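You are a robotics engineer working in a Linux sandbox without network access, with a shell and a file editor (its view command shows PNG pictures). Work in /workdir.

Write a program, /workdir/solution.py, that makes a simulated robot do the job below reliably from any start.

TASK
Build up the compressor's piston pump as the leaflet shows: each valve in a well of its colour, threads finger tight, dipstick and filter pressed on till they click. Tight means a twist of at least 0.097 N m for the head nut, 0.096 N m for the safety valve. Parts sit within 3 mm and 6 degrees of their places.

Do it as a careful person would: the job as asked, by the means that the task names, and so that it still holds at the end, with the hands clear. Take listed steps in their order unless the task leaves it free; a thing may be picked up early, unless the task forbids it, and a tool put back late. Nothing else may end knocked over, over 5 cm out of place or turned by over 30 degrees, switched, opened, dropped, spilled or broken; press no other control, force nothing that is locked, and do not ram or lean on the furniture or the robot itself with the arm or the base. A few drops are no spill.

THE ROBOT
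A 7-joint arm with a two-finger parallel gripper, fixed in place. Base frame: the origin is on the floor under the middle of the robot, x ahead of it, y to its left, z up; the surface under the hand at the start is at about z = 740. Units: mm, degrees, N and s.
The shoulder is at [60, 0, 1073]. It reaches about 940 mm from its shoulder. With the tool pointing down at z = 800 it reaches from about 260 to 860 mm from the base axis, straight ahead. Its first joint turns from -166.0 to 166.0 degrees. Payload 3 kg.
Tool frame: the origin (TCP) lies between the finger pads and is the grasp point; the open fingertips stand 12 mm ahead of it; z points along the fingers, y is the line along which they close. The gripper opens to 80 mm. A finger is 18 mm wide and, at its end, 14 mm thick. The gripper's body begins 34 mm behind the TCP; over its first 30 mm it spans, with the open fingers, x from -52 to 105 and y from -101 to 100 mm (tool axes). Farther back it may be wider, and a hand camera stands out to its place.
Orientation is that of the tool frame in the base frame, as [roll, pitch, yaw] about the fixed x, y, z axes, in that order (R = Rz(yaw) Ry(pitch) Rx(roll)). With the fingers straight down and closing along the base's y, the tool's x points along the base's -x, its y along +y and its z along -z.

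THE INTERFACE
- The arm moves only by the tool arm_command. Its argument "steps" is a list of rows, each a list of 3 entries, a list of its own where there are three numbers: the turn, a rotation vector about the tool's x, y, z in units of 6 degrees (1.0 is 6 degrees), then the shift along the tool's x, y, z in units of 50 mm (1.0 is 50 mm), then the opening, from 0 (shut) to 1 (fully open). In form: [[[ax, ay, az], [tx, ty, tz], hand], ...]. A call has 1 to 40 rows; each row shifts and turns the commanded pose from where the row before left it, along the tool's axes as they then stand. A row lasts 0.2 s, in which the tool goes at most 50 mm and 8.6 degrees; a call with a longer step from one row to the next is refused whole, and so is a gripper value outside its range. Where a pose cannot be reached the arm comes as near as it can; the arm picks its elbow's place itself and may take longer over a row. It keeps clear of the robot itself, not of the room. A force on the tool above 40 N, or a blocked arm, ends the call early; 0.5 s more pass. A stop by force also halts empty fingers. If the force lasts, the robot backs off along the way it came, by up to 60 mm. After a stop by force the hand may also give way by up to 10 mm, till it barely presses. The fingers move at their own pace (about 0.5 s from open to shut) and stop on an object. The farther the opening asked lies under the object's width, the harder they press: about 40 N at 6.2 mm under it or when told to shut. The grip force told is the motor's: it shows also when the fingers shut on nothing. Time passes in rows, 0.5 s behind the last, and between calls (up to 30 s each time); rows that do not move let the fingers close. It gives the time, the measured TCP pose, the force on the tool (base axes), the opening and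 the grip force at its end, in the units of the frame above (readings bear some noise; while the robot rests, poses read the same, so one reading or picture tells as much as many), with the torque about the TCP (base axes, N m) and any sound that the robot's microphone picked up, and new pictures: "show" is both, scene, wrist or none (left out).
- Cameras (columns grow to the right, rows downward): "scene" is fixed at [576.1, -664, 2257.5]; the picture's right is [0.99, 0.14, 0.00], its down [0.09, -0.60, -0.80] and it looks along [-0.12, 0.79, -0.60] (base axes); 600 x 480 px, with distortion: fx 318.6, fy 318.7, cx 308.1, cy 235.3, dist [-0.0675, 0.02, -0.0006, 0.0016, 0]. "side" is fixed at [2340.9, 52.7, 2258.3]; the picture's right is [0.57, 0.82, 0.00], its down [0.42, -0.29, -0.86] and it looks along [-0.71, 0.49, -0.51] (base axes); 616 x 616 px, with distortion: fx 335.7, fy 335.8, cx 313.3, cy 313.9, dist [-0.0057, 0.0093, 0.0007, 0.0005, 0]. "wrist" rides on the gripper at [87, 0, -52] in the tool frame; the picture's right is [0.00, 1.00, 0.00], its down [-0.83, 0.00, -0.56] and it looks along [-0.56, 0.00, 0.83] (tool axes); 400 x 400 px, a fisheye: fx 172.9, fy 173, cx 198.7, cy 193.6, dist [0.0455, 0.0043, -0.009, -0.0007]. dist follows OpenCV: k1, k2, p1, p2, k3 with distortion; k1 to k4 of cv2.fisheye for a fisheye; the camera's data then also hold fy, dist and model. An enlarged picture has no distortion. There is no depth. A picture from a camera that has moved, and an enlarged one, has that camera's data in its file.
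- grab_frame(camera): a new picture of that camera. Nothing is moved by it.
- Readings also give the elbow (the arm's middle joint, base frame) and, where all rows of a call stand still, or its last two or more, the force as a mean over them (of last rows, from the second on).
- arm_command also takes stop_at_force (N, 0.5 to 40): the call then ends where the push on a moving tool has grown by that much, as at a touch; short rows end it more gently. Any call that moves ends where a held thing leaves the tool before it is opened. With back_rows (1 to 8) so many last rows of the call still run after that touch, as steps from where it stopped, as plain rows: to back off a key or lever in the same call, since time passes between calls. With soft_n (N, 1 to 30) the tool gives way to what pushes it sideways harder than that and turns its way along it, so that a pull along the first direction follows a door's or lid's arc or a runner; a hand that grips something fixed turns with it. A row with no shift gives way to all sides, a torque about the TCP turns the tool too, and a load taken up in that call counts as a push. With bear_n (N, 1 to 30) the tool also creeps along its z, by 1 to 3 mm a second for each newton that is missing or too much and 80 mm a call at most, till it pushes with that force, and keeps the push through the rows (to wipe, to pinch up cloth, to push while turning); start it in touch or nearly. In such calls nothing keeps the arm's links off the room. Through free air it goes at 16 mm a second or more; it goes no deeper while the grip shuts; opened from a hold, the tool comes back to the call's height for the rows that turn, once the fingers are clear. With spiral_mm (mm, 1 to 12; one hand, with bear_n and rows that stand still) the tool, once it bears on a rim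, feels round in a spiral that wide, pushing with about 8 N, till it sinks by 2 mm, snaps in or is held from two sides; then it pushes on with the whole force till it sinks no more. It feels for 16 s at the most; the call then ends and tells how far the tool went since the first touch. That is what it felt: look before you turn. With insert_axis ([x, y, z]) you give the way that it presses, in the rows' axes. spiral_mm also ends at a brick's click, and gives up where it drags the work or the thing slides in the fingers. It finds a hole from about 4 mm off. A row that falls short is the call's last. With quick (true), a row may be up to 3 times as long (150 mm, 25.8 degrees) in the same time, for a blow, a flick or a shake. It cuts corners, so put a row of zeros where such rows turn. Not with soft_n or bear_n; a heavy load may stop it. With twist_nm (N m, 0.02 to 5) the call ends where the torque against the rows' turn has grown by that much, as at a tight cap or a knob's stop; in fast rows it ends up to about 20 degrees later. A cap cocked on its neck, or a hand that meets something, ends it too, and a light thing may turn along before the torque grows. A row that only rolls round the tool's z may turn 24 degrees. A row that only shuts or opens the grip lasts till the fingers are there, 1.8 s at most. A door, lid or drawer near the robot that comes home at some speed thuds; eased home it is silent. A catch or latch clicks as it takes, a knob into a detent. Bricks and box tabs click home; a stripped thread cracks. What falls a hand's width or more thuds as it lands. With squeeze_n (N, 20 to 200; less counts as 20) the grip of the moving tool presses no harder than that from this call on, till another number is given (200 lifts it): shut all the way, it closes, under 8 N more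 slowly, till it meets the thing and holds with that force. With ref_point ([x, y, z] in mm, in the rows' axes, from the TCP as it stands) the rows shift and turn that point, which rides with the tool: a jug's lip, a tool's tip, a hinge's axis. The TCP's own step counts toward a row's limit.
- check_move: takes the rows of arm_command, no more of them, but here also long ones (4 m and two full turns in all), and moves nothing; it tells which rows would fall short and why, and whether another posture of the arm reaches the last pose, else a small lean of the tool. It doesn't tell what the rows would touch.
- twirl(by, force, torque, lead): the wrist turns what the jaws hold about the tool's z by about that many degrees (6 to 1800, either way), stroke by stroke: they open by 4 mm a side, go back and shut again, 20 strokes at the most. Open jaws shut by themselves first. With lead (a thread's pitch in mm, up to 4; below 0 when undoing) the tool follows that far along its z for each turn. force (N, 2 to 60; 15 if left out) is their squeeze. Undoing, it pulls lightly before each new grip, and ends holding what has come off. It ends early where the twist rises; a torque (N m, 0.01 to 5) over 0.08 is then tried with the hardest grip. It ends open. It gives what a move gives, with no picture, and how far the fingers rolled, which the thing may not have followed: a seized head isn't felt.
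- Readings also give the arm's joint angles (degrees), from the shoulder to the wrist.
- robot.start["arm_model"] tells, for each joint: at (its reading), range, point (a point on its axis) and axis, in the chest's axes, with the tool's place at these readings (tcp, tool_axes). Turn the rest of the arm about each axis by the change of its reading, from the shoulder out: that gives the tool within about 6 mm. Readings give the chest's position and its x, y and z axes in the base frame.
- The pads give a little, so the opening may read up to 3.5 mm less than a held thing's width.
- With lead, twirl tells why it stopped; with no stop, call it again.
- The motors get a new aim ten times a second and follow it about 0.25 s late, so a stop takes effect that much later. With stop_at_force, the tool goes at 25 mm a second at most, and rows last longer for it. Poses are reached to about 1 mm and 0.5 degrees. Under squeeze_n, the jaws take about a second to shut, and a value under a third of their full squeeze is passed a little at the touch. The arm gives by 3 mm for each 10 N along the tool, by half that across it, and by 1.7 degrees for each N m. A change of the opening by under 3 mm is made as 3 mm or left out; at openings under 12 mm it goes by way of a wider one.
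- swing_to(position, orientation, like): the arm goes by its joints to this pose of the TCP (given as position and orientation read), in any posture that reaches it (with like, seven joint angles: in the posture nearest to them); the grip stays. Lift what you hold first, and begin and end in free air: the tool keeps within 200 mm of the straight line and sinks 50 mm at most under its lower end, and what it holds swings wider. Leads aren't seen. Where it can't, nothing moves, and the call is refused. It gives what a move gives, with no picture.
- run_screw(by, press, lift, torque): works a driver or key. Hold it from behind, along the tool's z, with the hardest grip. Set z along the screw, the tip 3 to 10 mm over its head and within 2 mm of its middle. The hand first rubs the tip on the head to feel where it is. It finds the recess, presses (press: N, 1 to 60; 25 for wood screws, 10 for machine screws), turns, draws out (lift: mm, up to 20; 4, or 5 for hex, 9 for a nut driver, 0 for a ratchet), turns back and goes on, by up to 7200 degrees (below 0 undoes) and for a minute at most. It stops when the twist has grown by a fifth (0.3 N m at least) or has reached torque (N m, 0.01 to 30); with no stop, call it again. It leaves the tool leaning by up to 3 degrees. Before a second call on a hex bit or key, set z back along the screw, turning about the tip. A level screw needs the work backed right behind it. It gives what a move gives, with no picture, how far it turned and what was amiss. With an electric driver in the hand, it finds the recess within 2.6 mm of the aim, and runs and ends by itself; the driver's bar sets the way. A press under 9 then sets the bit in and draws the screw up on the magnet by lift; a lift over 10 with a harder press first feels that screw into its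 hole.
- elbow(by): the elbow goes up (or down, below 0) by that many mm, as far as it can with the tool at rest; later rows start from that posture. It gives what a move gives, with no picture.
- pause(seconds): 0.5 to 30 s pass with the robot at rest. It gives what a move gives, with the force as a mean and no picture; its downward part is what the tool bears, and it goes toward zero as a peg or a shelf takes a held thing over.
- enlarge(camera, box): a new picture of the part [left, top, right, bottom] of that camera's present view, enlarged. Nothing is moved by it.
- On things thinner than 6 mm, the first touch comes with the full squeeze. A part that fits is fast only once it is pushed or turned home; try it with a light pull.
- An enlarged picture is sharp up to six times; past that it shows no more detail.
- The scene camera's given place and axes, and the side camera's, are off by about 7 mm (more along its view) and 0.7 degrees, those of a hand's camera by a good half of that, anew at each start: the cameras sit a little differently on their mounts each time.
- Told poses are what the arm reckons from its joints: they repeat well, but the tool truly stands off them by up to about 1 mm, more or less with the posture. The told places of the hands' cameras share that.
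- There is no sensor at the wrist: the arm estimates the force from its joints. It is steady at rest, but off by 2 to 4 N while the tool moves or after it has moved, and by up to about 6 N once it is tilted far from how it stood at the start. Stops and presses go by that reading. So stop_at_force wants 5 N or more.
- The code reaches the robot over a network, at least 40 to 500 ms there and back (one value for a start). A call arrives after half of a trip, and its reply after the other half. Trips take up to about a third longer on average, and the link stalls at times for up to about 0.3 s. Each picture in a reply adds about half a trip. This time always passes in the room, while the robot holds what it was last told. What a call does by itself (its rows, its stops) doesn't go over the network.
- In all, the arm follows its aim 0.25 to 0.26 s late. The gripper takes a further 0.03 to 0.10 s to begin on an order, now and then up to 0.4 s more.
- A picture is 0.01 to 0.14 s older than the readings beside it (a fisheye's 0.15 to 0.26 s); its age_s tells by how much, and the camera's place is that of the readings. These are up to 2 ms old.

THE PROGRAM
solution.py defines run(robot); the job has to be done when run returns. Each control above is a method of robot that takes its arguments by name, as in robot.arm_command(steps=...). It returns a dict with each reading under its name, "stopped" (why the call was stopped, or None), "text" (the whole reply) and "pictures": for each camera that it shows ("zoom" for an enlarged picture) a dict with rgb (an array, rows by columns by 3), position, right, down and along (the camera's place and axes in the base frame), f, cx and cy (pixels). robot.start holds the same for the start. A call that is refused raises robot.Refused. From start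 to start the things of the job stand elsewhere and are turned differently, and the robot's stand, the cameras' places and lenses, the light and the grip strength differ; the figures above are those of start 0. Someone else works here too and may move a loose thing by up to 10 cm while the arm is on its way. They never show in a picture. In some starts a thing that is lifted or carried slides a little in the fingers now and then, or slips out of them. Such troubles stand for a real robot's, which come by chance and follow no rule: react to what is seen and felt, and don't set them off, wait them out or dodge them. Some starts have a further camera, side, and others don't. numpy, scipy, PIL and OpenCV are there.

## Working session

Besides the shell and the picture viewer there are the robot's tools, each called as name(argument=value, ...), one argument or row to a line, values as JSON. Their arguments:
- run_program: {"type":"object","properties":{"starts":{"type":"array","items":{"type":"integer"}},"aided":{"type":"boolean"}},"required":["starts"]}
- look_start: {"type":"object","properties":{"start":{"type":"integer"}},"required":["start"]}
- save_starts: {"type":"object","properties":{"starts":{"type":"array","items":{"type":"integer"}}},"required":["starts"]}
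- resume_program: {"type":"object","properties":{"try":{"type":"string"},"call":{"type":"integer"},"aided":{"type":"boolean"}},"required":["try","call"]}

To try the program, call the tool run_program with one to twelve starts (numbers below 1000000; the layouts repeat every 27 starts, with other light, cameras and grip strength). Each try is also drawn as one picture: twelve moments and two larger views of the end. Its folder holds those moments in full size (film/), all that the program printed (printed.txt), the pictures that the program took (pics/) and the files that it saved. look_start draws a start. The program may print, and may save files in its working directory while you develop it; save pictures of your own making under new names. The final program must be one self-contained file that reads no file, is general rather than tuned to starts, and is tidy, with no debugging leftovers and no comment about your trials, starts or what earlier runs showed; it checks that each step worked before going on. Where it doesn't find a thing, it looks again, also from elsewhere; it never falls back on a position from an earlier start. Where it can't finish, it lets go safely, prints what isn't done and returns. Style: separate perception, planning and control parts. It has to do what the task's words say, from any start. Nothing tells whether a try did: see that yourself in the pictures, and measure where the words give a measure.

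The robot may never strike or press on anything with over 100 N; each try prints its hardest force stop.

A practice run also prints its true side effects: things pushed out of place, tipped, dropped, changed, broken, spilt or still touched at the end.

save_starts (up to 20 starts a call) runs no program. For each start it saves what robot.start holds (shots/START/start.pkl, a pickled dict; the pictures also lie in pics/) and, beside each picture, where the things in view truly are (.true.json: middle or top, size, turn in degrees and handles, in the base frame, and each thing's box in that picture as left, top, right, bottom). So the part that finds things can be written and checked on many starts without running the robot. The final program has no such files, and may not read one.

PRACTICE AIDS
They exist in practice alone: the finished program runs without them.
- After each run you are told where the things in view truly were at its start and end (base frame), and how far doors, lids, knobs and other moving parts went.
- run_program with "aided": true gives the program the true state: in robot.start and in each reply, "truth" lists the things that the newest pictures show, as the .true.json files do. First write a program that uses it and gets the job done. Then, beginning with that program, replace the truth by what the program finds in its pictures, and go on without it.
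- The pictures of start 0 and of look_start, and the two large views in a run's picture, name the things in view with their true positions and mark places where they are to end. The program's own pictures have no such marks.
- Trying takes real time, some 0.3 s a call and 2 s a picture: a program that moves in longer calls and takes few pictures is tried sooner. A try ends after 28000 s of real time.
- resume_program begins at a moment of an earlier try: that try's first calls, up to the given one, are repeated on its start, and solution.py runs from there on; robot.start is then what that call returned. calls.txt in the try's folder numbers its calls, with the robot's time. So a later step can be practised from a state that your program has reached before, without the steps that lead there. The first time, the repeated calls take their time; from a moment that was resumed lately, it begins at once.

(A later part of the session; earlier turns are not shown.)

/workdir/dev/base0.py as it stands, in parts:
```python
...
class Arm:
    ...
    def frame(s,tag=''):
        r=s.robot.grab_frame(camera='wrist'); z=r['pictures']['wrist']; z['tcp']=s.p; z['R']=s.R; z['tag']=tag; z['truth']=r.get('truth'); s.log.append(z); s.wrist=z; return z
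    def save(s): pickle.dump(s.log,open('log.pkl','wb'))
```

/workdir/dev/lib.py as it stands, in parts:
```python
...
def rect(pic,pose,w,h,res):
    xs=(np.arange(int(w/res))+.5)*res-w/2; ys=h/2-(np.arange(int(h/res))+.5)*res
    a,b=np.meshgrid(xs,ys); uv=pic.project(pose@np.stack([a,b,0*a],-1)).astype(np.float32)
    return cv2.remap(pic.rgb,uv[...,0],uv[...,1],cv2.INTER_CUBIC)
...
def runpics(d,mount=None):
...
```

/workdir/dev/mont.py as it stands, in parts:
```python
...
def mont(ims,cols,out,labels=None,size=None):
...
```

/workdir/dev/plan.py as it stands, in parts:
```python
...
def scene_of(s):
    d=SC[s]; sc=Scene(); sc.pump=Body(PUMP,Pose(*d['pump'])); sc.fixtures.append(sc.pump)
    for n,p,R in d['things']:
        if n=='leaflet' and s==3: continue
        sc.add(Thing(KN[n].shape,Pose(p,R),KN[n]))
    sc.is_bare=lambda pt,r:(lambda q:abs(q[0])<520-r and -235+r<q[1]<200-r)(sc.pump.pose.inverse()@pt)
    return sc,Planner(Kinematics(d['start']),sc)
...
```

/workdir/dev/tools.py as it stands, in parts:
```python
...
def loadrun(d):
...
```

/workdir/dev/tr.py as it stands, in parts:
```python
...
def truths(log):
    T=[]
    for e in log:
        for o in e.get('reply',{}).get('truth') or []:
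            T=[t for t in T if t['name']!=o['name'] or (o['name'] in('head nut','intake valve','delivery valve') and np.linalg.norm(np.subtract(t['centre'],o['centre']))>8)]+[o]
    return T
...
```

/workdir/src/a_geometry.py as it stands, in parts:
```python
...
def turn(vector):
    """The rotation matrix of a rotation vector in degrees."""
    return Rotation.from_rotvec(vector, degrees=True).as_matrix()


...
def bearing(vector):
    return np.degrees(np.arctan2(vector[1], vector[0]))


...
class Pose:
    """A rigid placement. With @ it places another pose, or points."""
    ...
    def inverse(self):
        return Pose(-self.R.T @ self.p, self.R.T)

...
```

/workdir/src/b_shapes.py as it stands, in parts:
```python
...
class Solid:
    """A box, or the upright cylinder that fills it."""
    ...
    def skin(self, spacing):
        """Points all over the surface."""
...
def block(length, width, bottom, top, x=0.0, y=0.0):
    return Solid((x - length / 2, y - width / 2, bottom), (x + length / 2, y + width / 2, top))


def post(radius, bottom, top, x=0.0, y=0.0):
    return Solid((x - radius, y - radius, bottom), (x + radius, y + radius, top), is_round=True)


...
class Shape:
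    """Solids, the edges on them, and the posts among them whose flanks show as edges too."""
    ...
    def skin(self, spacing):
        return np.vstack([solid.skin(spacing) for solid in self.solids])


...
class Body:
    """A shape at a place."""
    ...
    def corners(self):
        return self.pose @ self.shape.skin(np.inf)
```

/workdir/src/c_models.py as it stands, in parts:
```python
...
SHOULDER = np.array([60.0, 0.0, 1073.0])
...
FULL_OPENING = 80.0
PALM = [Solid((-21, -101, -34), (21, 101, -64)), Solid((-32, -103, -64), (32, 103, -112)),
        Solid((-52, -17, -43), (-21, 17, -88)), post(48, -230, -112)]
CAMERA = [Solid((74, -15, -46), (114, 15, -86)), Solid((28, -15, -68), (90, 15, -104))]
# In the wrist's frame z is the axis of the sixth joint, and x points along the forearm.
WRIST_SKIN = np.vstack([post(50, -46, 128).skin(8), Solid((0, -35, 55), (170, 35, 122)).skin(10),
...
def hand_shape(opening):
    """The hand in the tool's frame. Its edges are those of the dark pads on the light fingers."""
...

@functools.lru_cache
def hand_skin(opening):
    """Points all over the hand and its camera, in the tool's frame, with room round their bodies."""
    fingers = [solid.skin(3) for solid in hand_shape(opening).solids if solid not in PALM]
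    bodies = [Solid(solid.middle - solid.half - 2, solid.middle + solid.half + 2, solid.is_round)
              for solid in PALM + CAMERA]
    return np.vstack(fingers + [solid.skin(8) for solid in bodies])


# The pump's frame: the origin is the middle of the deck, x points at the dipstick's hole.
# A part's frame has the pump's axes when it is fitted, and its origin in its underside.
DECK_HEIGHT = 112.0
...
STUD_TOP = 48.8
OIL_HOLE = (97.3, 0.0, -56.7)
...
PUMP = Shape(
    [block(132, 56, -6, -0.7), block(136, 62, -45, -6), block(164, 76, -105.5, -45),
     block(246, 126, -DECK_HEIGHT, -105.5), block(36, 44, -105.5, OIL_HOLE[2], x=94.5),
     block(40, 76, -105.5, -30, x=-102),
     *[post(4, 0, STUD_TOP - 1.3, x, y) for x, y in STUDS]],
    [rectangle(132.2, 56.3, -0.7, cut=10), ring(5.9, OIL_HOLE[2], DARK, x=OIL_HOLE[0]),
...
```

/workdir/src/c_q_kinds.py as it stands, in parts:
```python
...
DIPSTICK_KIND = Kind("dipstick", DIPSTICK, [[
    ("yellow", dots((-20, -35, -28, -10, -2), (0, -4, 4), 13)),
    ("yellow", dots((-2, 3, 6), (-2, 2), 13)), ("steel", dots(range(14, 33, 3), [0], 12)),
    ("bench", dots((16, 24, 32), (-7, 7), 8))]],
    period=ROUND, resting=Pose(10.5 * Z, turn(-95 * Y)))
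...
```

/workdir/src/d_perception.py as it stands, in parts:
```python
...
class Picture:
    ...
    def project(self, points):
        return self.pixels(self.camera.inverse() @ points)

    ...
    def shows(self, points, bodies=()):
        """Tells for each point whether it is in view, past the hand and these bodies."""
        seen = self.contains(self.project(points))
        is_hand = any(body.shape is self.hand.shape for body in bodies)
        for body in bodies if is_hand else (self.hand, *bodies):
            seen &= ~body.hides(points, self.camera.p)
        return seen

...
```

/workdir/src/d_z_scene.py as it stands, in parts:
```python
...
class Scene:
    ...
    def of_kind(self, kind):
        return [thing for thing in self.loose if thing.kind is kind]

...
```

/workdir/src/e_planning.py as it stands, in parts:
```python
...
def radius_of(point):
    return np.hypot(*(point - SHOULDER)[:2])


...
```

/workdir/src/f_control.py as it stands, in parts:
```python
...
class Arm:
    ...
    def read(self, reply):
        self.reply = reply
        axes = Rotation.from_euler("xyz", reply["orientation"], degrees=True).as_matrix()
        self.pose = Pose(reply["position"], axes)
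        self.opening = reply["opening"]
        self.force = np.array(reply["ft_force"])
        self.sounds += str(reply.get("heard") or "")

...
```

View /workdir/view/a.png

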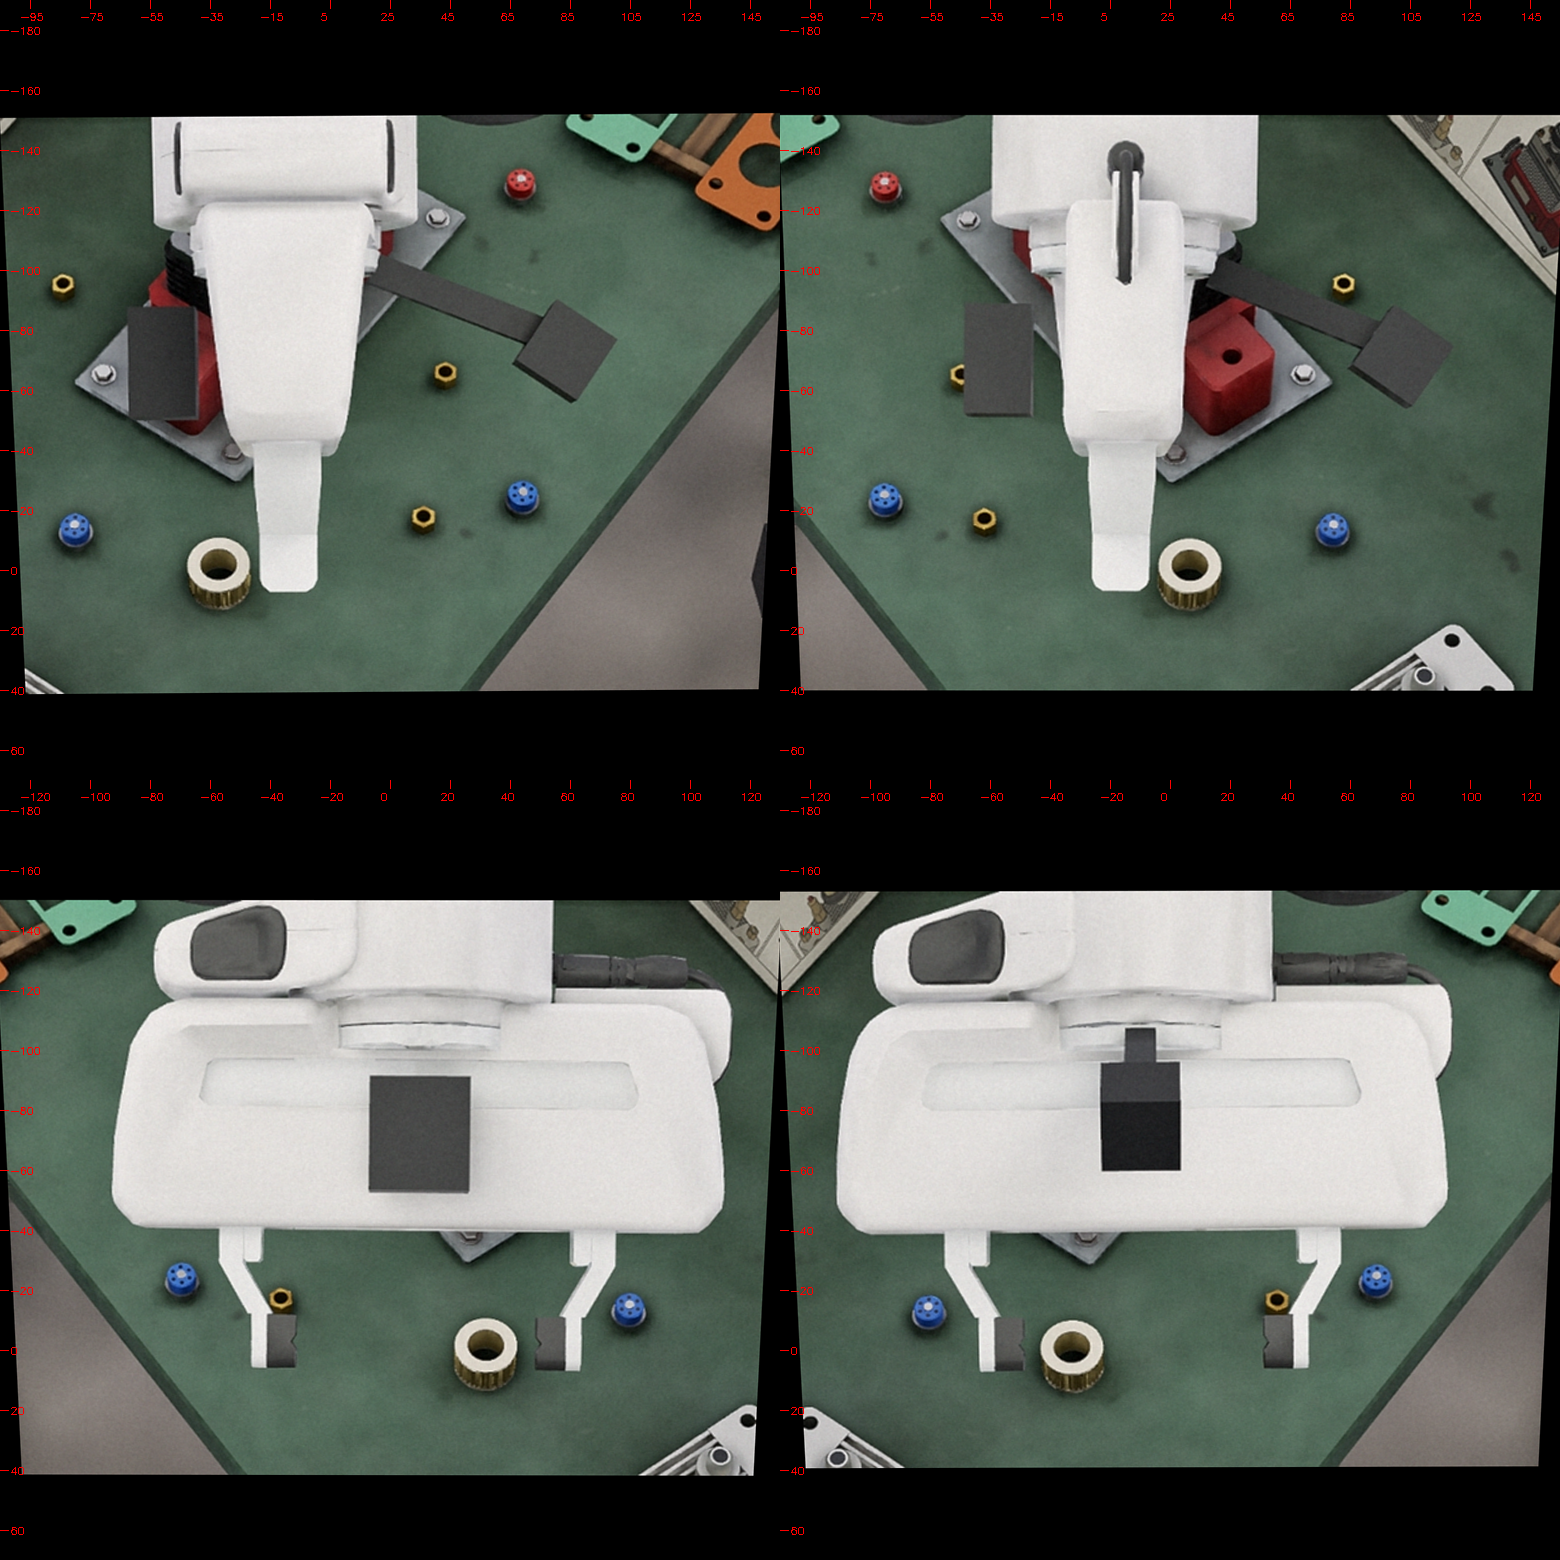

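View /workdir/view/b.png

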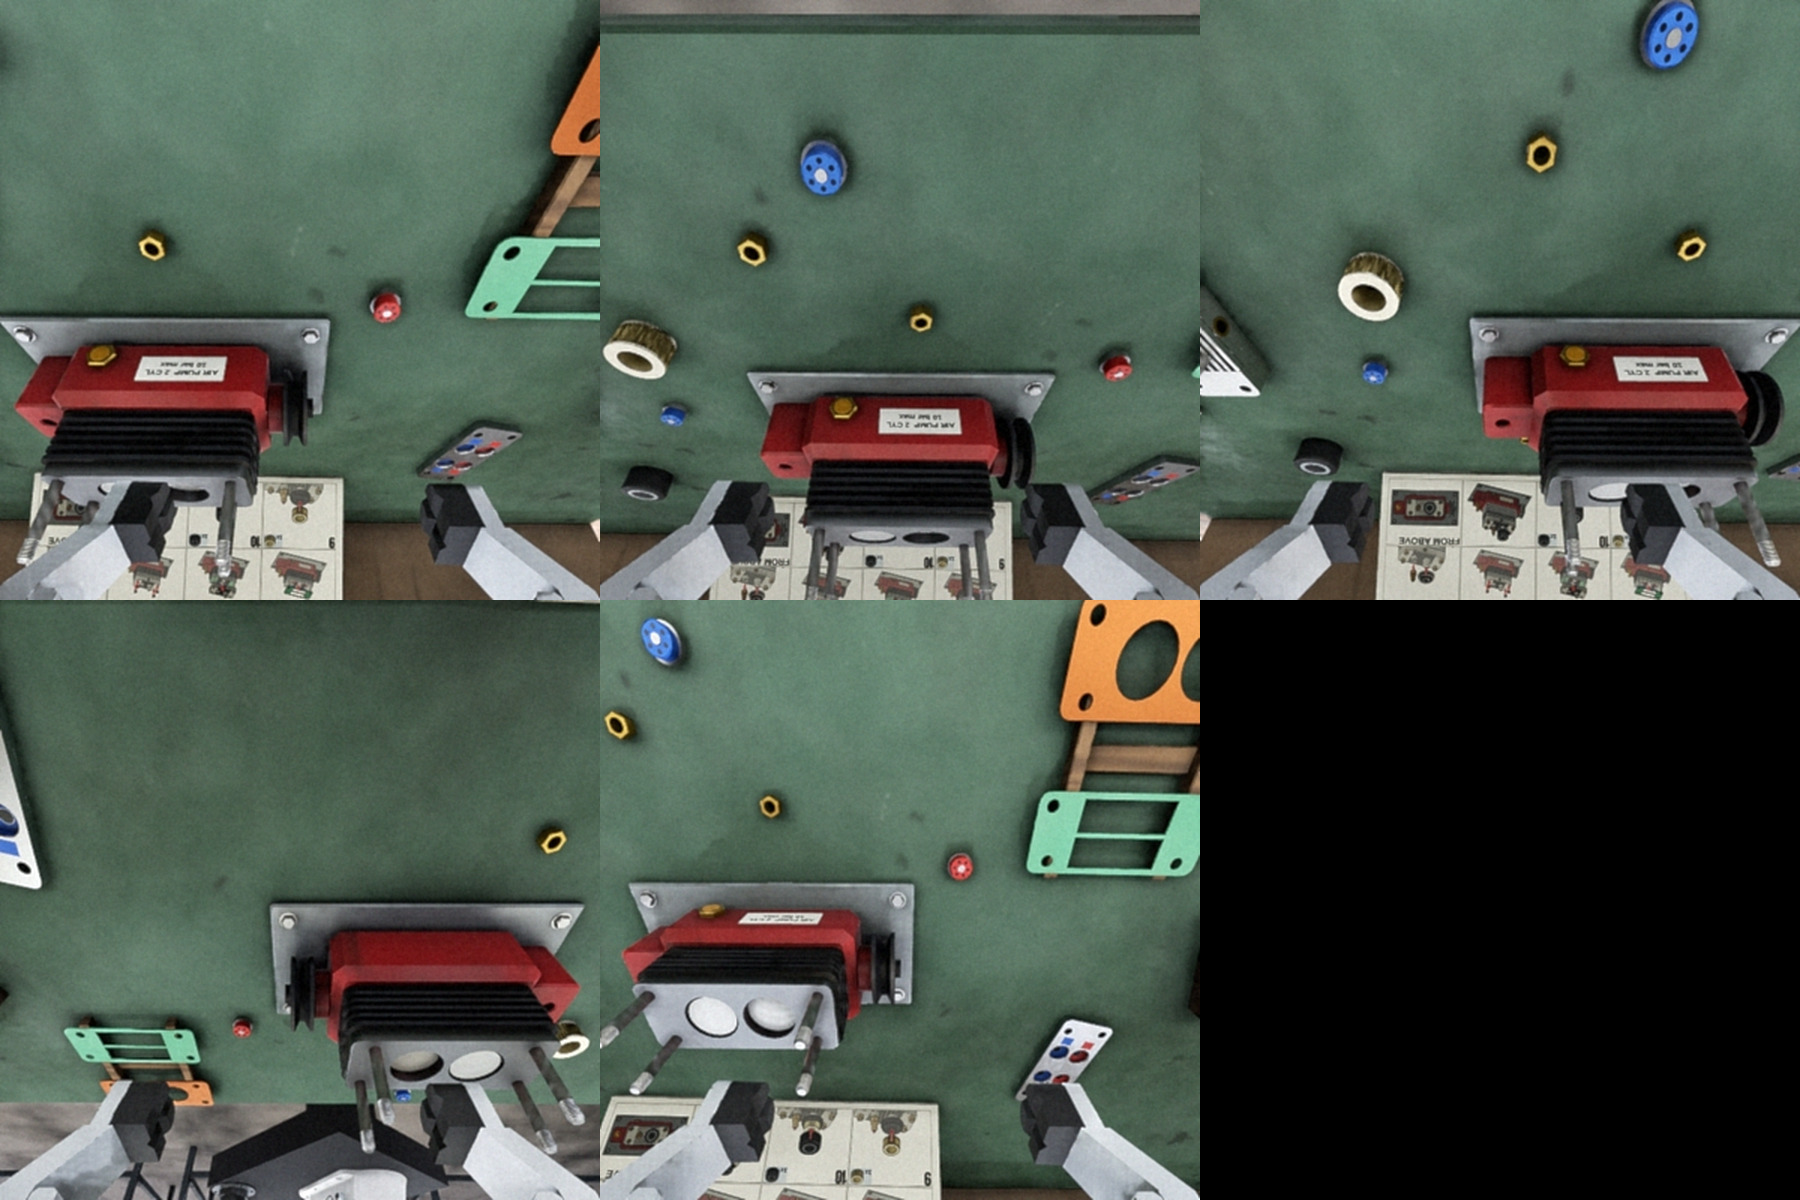

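```bash
cd /workdir && cat > dev/w3.py <<'E'
from lib import *
pics,_=runpics('028'); pics=[p for p in pics if 'side' in p.tags]
S=[block(132, 56, -6, -0.7), block(138, 64, -45, -6), block(160, 76, -105.5, -45),
     block(246, 126, -112, -105.5), block(36, 44, -105.5, OIL_HOLE[2], x=94.5)]
ims=[]
for p in [pics[i] for i in (0,1,3,4)]:
    P=Pose(*p.tags['side']['pump']); k=3; im=cv2.resize(p.rgb,None,fx=k,fy=k,interpolation=cv2.INTER_CUBIC)
    im=np.uint8(255*(im/255.)**.6)
    def line(pts,c):
        uv=(p.project(P@np.array(pts,float))+.5)*k-.5; cv2.polylines(im,[np.int32(uv*16)],False,c,1,cv2.LINE_AA,4)
    for s,c in zip(S,[(0,255,255),(255,255,0),(0,255,0),(255,0,255),(0,100,255)]):
        for z in (-1,1): line([s.middle+s.half*(a,b,z) for a,b in ((1,1),(1,-1),(-1,-1),(-1,1),(1,1))],c)
    for x in (-94,-110): line([(x,30*np.cos(a),-72+30*np.sin(a)) for a in np.linspace(0,6.3,40)],(255,128,0))
    uv=p.project(P@PUMP.skin(np.inf))*k; lo=np.maximum(uv.min(0)-20,0).astype(int); hi=(uv.max(0)+20).astype(int)
    c=im[lo[1]:hi[1],lo[0]:hi[0]]; c=cv2.resize(c,None,fx=900/c.shape[1],fy=900/c.shape[1],interpolation=cv2.INTER_CUBIC); o=np.zeros((640,900,3),np.uint8); o[:min(640,len(c))]=c[:640,:900]; ims.append(o)
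from PIL import Image
Image.fromarray(np.vstack([np.hstack(ims[:2]),np.hstack(ims[2:])])).save('/workdir/view/a.png')
E
cd dev && python w3.py; cat plan.py mkscenes.py rich.py mos.py tr.py
```

```text
from det import *
SC=pickle.load(open('/workdir/dev/scenes.pkl','rb'))
def scene_of(s):
    d=SC[s]; sc=Scene(); sc.pump=Body(PUMP,Pose(*d['pump'])); sc.fixtures.append(sc.pump)
    for n,p,R in d['things']:
        if n=='leaflet' and s==3: continue
        sc.add(Thing(KN[n].shape,Pose(p,R),KN[n]))
    sc.is_bare=lambda pt,r:(lambda q:abs(q[0])<520-r and -235+r<q[1]<200-r)(sc.pump.pose.inverse()@pt)
    return sc,Planner(Kinematics(d['start']),sc)
def lean_(g): return round(float(Pose(axes=g.pose.R@fingers_down(0).T).tilt))
def dry(s):
    sc,pl=scene_of(s); J=Job.__new__(Job); J.scene=sc; J.planner=pl; out=[]; t0=time.time()
    for step in leaflet_steps():
        seat=J.seat_of(step); txt=''
        for _ in range(2):
            try: part,plan,direct=J.choose(step,seat)
            except Trouble as e:
                part=(sc.of_kind(step.kind) or [None])[0]; txt+=f'FAIL(r{radius_of(part.pose.p):.0f} {(sc.pump.pose.inverse()@part.pose.p)[:2].round()})' if part else 'missing'; break
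            if direct: txt+=str(lean_(plan.grasp) or ''); break
            txt+=f'mv{lean_(plan.grasp)}(r{radius_of(part.pose.p):.0f})'; part.pose=plan.target
        if part: part.pose=seat; sc.loose.remove(part); sc.fitted.append(part)
        if txt: out.append(step.kind.name.split()[-1]+':'+txt)
    V=[pl.viewpoint(np.r_[(sc.pump.pose@(x,y,0))[:2],740],NOM) for x,y in Scout.ROUND_THE_PUMP+Scout.FARTHER_OUT]
    return f"{s} {time.time()-t0:.0f}s "+' '.join(out)+' | '+' '.join('-' if v is None else '%.0f'%np.degrees(np.arccos(-(v@NOM).R[2,2]*.99999)) for v in V)
if __name__=='__main__':
    from multiprocessing import Pool
    for r in Pool(2).imap(dry,[int(a) for a in sys.argv[1:]] or range(21)): print(r,flush=True)
from det import *
out={}
for s in range(21):
    if s<9:
        log=loadrun(f'/workdir/runs/009_start{s}'); P=[old(e['reply']['pictures']['zoom']) for e in log if 'zoom' in e.get('reply',{}).get('pictures',{})]
    else:
        P,log=runpics(f'/workdir/runs/026_start{s}'); P=[p for p in P if 'survey' in p.tags]
    T=truths(log); bench=bench_colour(P); PP=[Paints(p,bench) for p in P]
    F=sorted([f for pp in PP for f in pp.spot(PUMP_KIND,740)],key=lambda f:-f[0])[:4]
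    pump,ag=max((locate(Body(PUMP,f[1]),P,(10,10,3,0,0,4)) for f in F),key=lambda f:f[1])
    if s==13: pump=Pose.level((425,570,852),-47)
    pump.p[2]=852; things=[]
    for n,k in KN.items():
        if n=='pump': continue
        tt=[t for t in T if t['name']==n]
        if tt and n!='pump dipstick':
            for t in tt: things.append((n,Pose.level([*t['centre'][:2],740],t['yaw'])@(Pose((0,-96.5,0)) if n=='leaflet' else k.resting)))
        else:
            F=[f for pp in PP for f in pp.spot(k,740) if Body(PUMP,pump).distance(f[1].p[None])[0]>(50 if n=='leaflet' else 0) and (n!='leaflet' or abs(wrap(f[1].yaw-pump.yaw))<15)]
            if F: things.append((n,max(F,key=lambda f:f[0])[1]))
    out[s]=dict(pump=(pump.p,pump.R),things=[(n,p.p,p.R) for n,p in things],start={k:log[0]['reply'][k] for k in('arm_model','chest position','chest axes')})
    L=np.array([pump.inverse()@p.p for n,p in things if n!='leaflet']); print(s,round(ag,2),'r %.0f b %.0f yaw %.0f'%(radius_of(pump.p),bearing(pump.p-SHOULDER),pump.yaw),len(things),L.min(0)[:2].round(),L.max(0)[:2].round(),[(pump.inverse()@p.p)[:2].round() for n,p in things if n=='leaflet'])
pickle.dump(out,open('scenes.pkl','wb'))
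from plan import *
H={'head nut':(10,13),'intake valve':(12,19),'delivery valve':(12,19),'pleated element':(18,36),'valve plate':(10,56),'safety valve':(24,17),'pump dipstick':(20,14),'head gasket':(3,56),'filter base':(10,49),'filter cover':(20,50),'cylinder head':(27,56)}
def rich(a):
    s,n,xy=a; sc,pl=scene_of(s); K=pl.kinematics
    part=min(sc.of_kind(KN[n]),key=lambda t:np.linalg.norm((sc.pump.pose.inverse()@t.pose.p)[:2]-xy)); h,w=H[n]; k=part.kind; res=[]; why={}
    dip=n=='pump dipstick'
    G=grasps(h,w,np.arange(40,141,10) if dip else np.arange(0,46,5),azimuths=(0,180) if w==56 else (0,),shifts=(0,18,36) if w==56 and 'gasket' not in n else (0,),rolls=(0,4) if w==56 else (0,15,30) if dip else (0,),floors=(1.5,8) if dip else (1.5,))
    if dip: G=[Grasp(Pose((0,0,hh),turn(r*Z)@fingers_down(0)@turn(l*Y)),14,0,f) for hh in(12,22,32) for r in(0,-15,15) for l in list(range(40,141,10))+list(range(-140,-39,10)) for f in (1.5,8)]
    for g in G:
        for pose in alike(part.pose,180 if dip else k.period):
            tool=g.at(pose,740)
            if np.linalg.norm(tool.p-(pose@g.pose).p)>12+g.floor: continue
            pts=tool@hand_skin(g.width+8)
            if pts[:,2].min()<741: why['bench']=why.get('bench',0)+1; continue
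            ang=K.posture(tool)
            if ang is None: why['ik']=why.get('ik',0)+1; continue
            rooms=[(b.room(pts,30),getattr(getattr(b,'kind',None),'name','fix%d'%i)) for i,b in enumerate(sc.bodies(part))]; hr=min(rooms); wr=sc.room(K.wrist_skin(ang),30,part)
            res.append((min(hr[0],wr),hr,wr,np.round(turn_vector(fingers_down(0).T@g.pose.R)),g.pose.p,g.floor,twist_of(tool),ang[3],K.ascent(tool) is not None,part.room(pts,9)))
    res.sort(key=lambda r:-r[0]); o=f'{s} {n} r{radius_of(part.pose.p):.0f} {xy} ok {sum(r[0]>2 for r in res)}/{len(res)} '
    for r in res[:1]: o+=f'hand {r[1][0]:.1f} {r[1][1]} wrist {r[2]:.1f} g {r[3]} {r[4]} fl {r[5]} tw {r[6]:.0f} q4 {r[7]:.0f} {r[8]} own {r[9]:.1f}'
    return o
if __name__=='__main__':
    N,D,V,E,P='head nut','pump dipstick','delivery valve','pleated element','valve plate'
    C=[(1,N,(60,105)),(1,N,(-28,-74)),(2,V,(42,145)),(2,'intake valve',(42,145)),(4,N,(-161,159)),(6,D,(-205,95)),(6,'head gasket',(-250,-43)),(6,N,(-3,97)),(6,'safety valve',(-274,54)),(6,E,(94,129)),(8,D,(-148,-11)),(8,N,(-76,114)),(9,D,(-101,-74)),(10,'safety valve',(-416,47)),(12,V,(-26,-73)),(13,D,(-8,-126)),(13,P,(-145,90)),(13,N,(-31,149)),(13,E,(65,147)),(14,P,(-522,52)),(16,N,(134,109)),(16,E,(86,116)),(17,P,(-222,54)),(17,N,(6,83)),(18,D,(-123,79)),(19,D,(-140,-29)),(20,D,(-491,-113)),(20,V,(38,144))]
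    from multiprocessing import Pool
    for r in Pool(2).imap(rich,C): print(r,flush=True)
from lib import *
def mosaic(P,res=1.5,z=745):
    xs=np.arange(-300,1100,res); ys=np.arange(1100,-450,-res)
    a,b=np.meshgrid(xs,ys); pts=np.stack([a,b,0*a+z],-1)
    best=np.full(a.shape,1e9); out=np.zeros(a.shape+(3,),np.uint8)
    for p in P:
        uv=p.project(pts); ok=p.contains(uv)&(uv[...,1]<p.rgb.shape[0]*.75)
        d=np.linalg.norm(pts[...,:2]-p.camera.p[:2],axis=-1); ok&=d<best
        im=sample(p.rgb,uv); out[ok]=im[ok]; best[ok]=d[ok]
    return out
if __name__=='__main__':
    ims=[];L=[]
    for s in sys.argv[1:]:
        P,log=runpics(f'/workdir/runs/026_start{s}'); P=[p for p in P if 'survey' in p.tags]
        ims.append(mosaic(P)[:933,:933]); L.append(s)
    mont(ims,3,'/workdir/view/a.png',L,size=660)
from lib import *
import json
def truths(log):
    T=[]
    for e in log:
        for o in e.get('reply',{}).get('truth') or []:
            T=[t for t in T if t['name']!=o['name'] or (o['name'] in('head nut','intake valve','delivery valve') and np.linalg.norm(np.subtract(t['centre'],o['centre']))>8)]+[o]
    return T
def layout(s):
    d=f'/workdir/runs/009_start{s}' if s<9 else f'/workdir/runs/026_start{s}'
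    return truths(pickle.load(open(d+'/log.pkl','rb')))
if __name__=='__main__':
    T=layout(9)
    seen=set()
    for t in T:
        if t['name'] not in seen: print({k:v for k,v in t.items() if k not in('box','boxes')}); seen.add(t['name'])
    for s in range(21): 
        T=layout(s); print(s,len(T),[ (np.round(t['centre']).tolist(),t['yaw']) for t in T if 'leaf' in t['name']],[ (np.round(t['centre']).tolist(),t['yaw']) for t in T if 'pump' in t['name'] and 'dip' not in t['name']])
```

View /workdir/view/a.png

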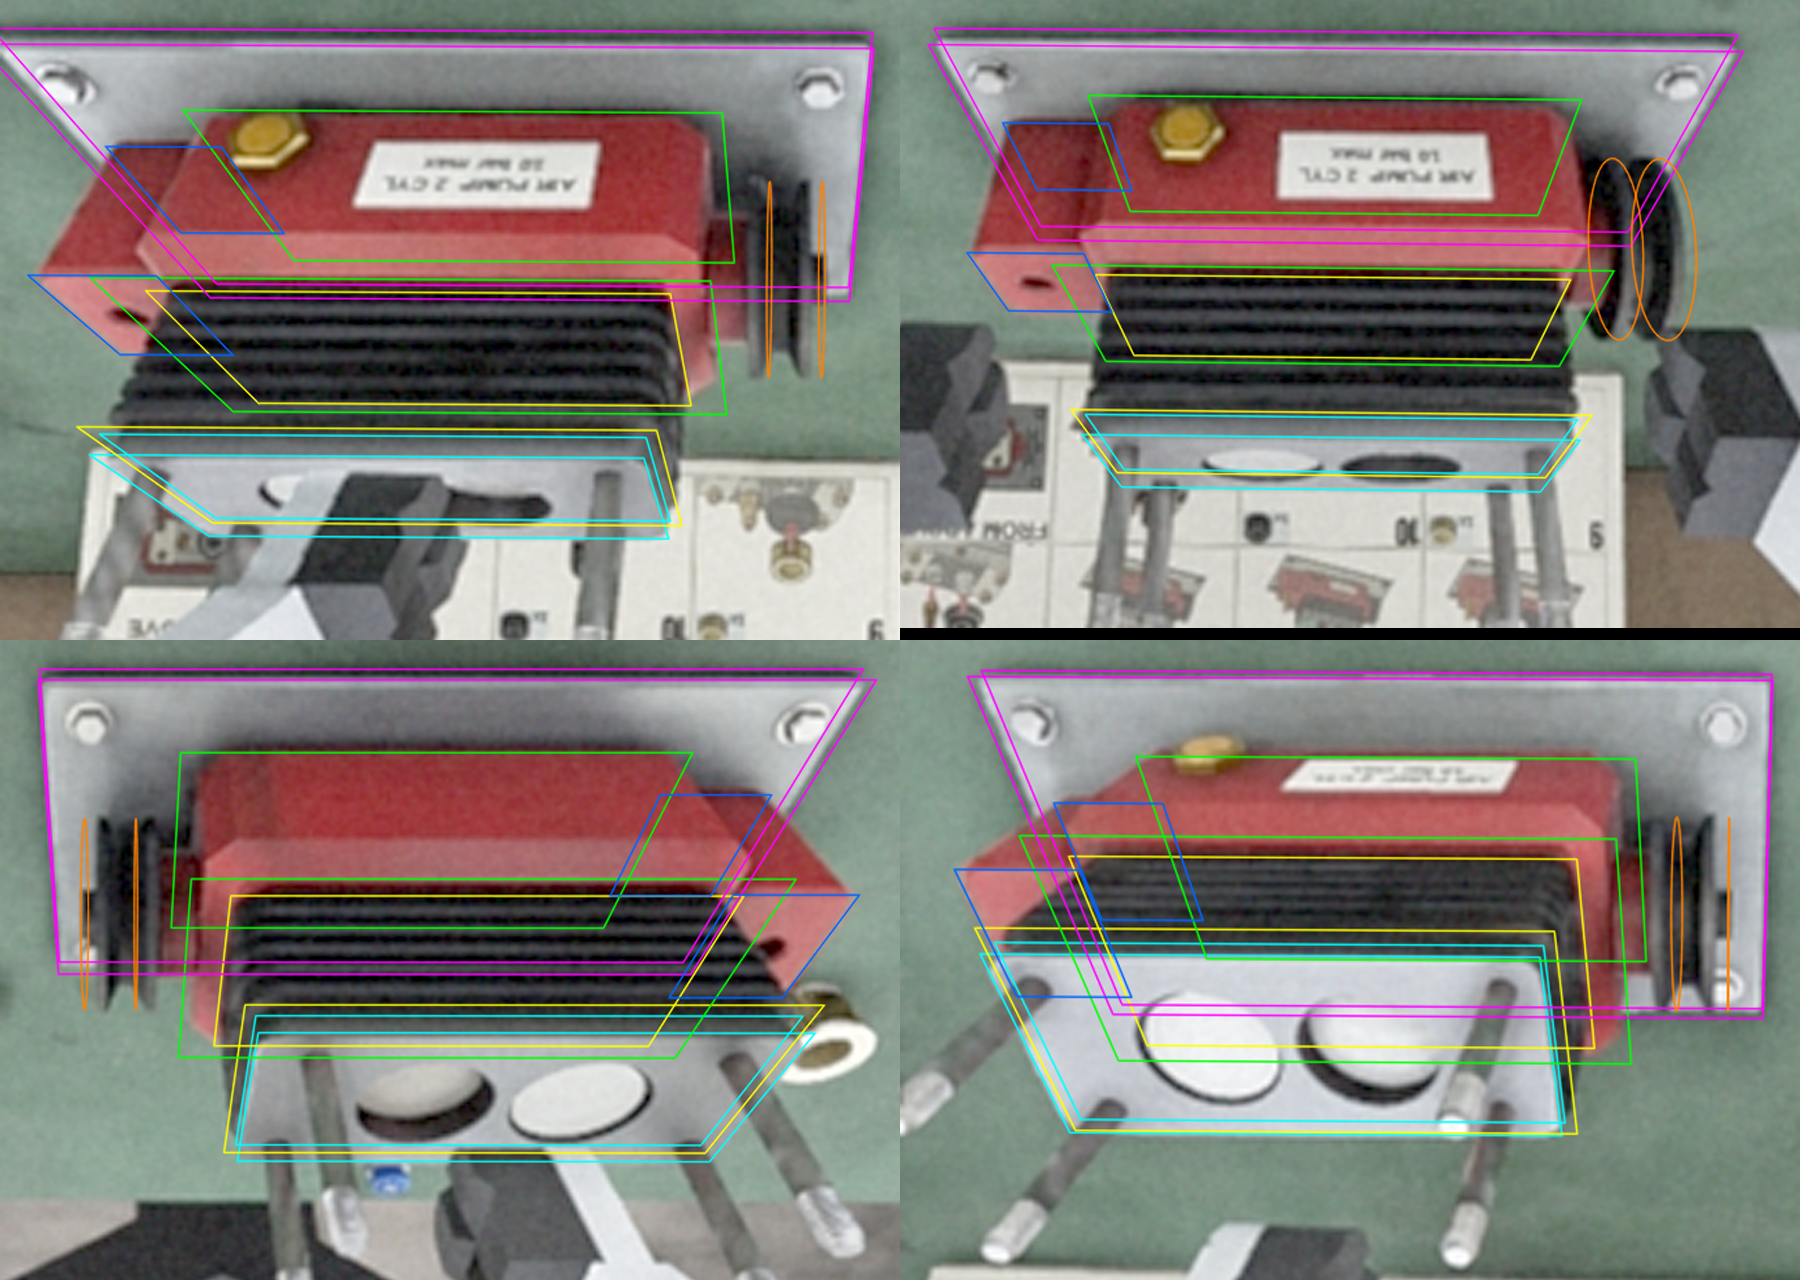

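```bash
cd /workdir && python - <<'E'
import re
s=open('src/c_models.py').read()
a=s.index('PALM = ['); b=s.index('# In the wrist')
s=s[:a]+'''PALM = [Solid((-16, -101, -34), (16, 101, -44)), Solid((-20, -102, -44), (20, 102, -64)),
        Solid((-25, -100, -64), (25, 100, -90)), Solid((-31, -98, -90), (31, 104, -116)),
        Solid((-52, -17, -45), (-20, 17, -84)), Solid((-38, -88, -116), (38, 100, -150)),
        post(46, -230, -116)]
CAMERA = [Body(Shape([block(25, 26, -12.5, 12.5)]), Pose((92.5, 0, -68), turn(-34 * Y))),
          Body(Shape([block(60, 10, -5, 5)]), Pose((54, 0, -85), turn(-20 * Y)))]
'''+s[b:]
a=s.index('@functools.lru_cache'); b=s.index("# The pump's frame")
s=s[:a]+'''@functools.lru_cache
def hand_skin(opening):
    """Points all over the hand and its camera, in the tool's frame."""
    return np.vstack([solid.skin(7 if solid in PALM else 3) for solid in hand_shape(opening).solids]
                     + [body.pose @ body.shape.skin(4) for body in CAMERA])


'''+s[b:]
a=s.index("    [block(132, 56, -6"); b=s.index("     *[post(4, 0, STUD_TOP")
s=s[:a]+'''    [block(132, 56, -8, -0.7), block(138, 66, -47, -8), block(150, 76, -105.5, -47),
     block(245, 125, -DECK_HEIGHT, -105.5), block(36, 42, -105.5, OIL_HOLE[2], x=93.5),
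     block(34, 60, -88, -56, x=-92), block(34, 44, -102, -42, x=-92), block(22, 10, -98, -76, 48, -42),
     *[post(8, -105.5, -100, x, y) for x in (-108, 108) for y in (-49, 49)],
'''+s[b:]
open('src/c_models.py','w').write(s)
E
cat > dev/w4.py <<'E'
from plan import *
ims=[];L=[]
for s in map(int,sys.argv[1:]):
    if s<9:
        log=loadrun(f'/workdir/runs/009_start{s}'); P=[old(e['reply']['pictures']['zoom']) for e in log if 'zoom' in e.get('reply',{}).get('pictures',{})]
    else:
        P,log=runpics(f'/workdir/runs/026_start{s}'); P=[p for p in P if 'survey' in p.tags]
    sc,pl=scene_of(s); d=sc.of_kind(DIPSTICK_KIND)[0]
    P=[p for p in P if p.shows(d.corners(),[sc.pump]).mean()>.6] or P
    p=min(P,key=lambda p:np.linalg.norm(p.camera.p[:2]-d.pose.p[:2]))
    A=Pose(np.r_[d.pose.p[:2],748],sc.pump.pose.R); ims.append(rect(p,A,260,260,.6)); 
    q=sc.pump.pose.inverse()@d.pose; T=[t for t in truths(log) if 'dip' in t['name']]
    L.append(f'{s} {q.p[:2].round()} h{bearing(q.R[:,2]):.0f} r{radius_of(d.pose.p):.0f}'); print(L[-1],'robot at',(sc.pump.pose.inverse()@SHOULDER).round(),[(t['centre'],t['size']) for t in T])
mont(ims,4,'/workdir/view/a.png',L,size=430)
E
cd dev; python w4.py 6 8 9 13 18 19 20 0
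```

```text
6 [-205.   95.] h-96 r824 robot at [ 141. -653.  221.] [([341.0, 775.0, 750.0], [20.0, 20.0, 76.0])]
8 [-148.  -11.] h-65 r603 robot at [ 195. -507.  221.] [([170.0, 590.0, 750.0], [20.0, 20.0, 76.0])]
9 [-101.  -74.] h60 r541 robot at [ 143. -556.  221.] [([234.0, 516.0, 753.0], [20.0, 20.0, 76.0])]
13 [  -8. -126.] h33 r558 robot at [ 168. -656.  221.] [([333.0, 488.0, 750.0], [20.0, 20.0, 76.0])]
18 [-123.   79.] h-2 r656 robot at [  45. -556.  221.] [([393.0, 568.0, 750.0], [20.0, 20.0, 76.0])]
19 [-140.  -29.] h-58 r526 robot at [-158. -555.  221.] [([447.0, 360.0, 750.0], [20.0, 20.0, 76.0])]
20 [-491. -113.] h145 r775 robot at [ 142. -559.  221.] [([-74.0, 762.0, 750.0], [20.0, 20.0, 76.0])]
0 [-496. -147.] h105 r677 robot at [  43. -557.  221.] [([-29.0, 677.0, 750.0], [20.0, 20.0, 76.0])]
```

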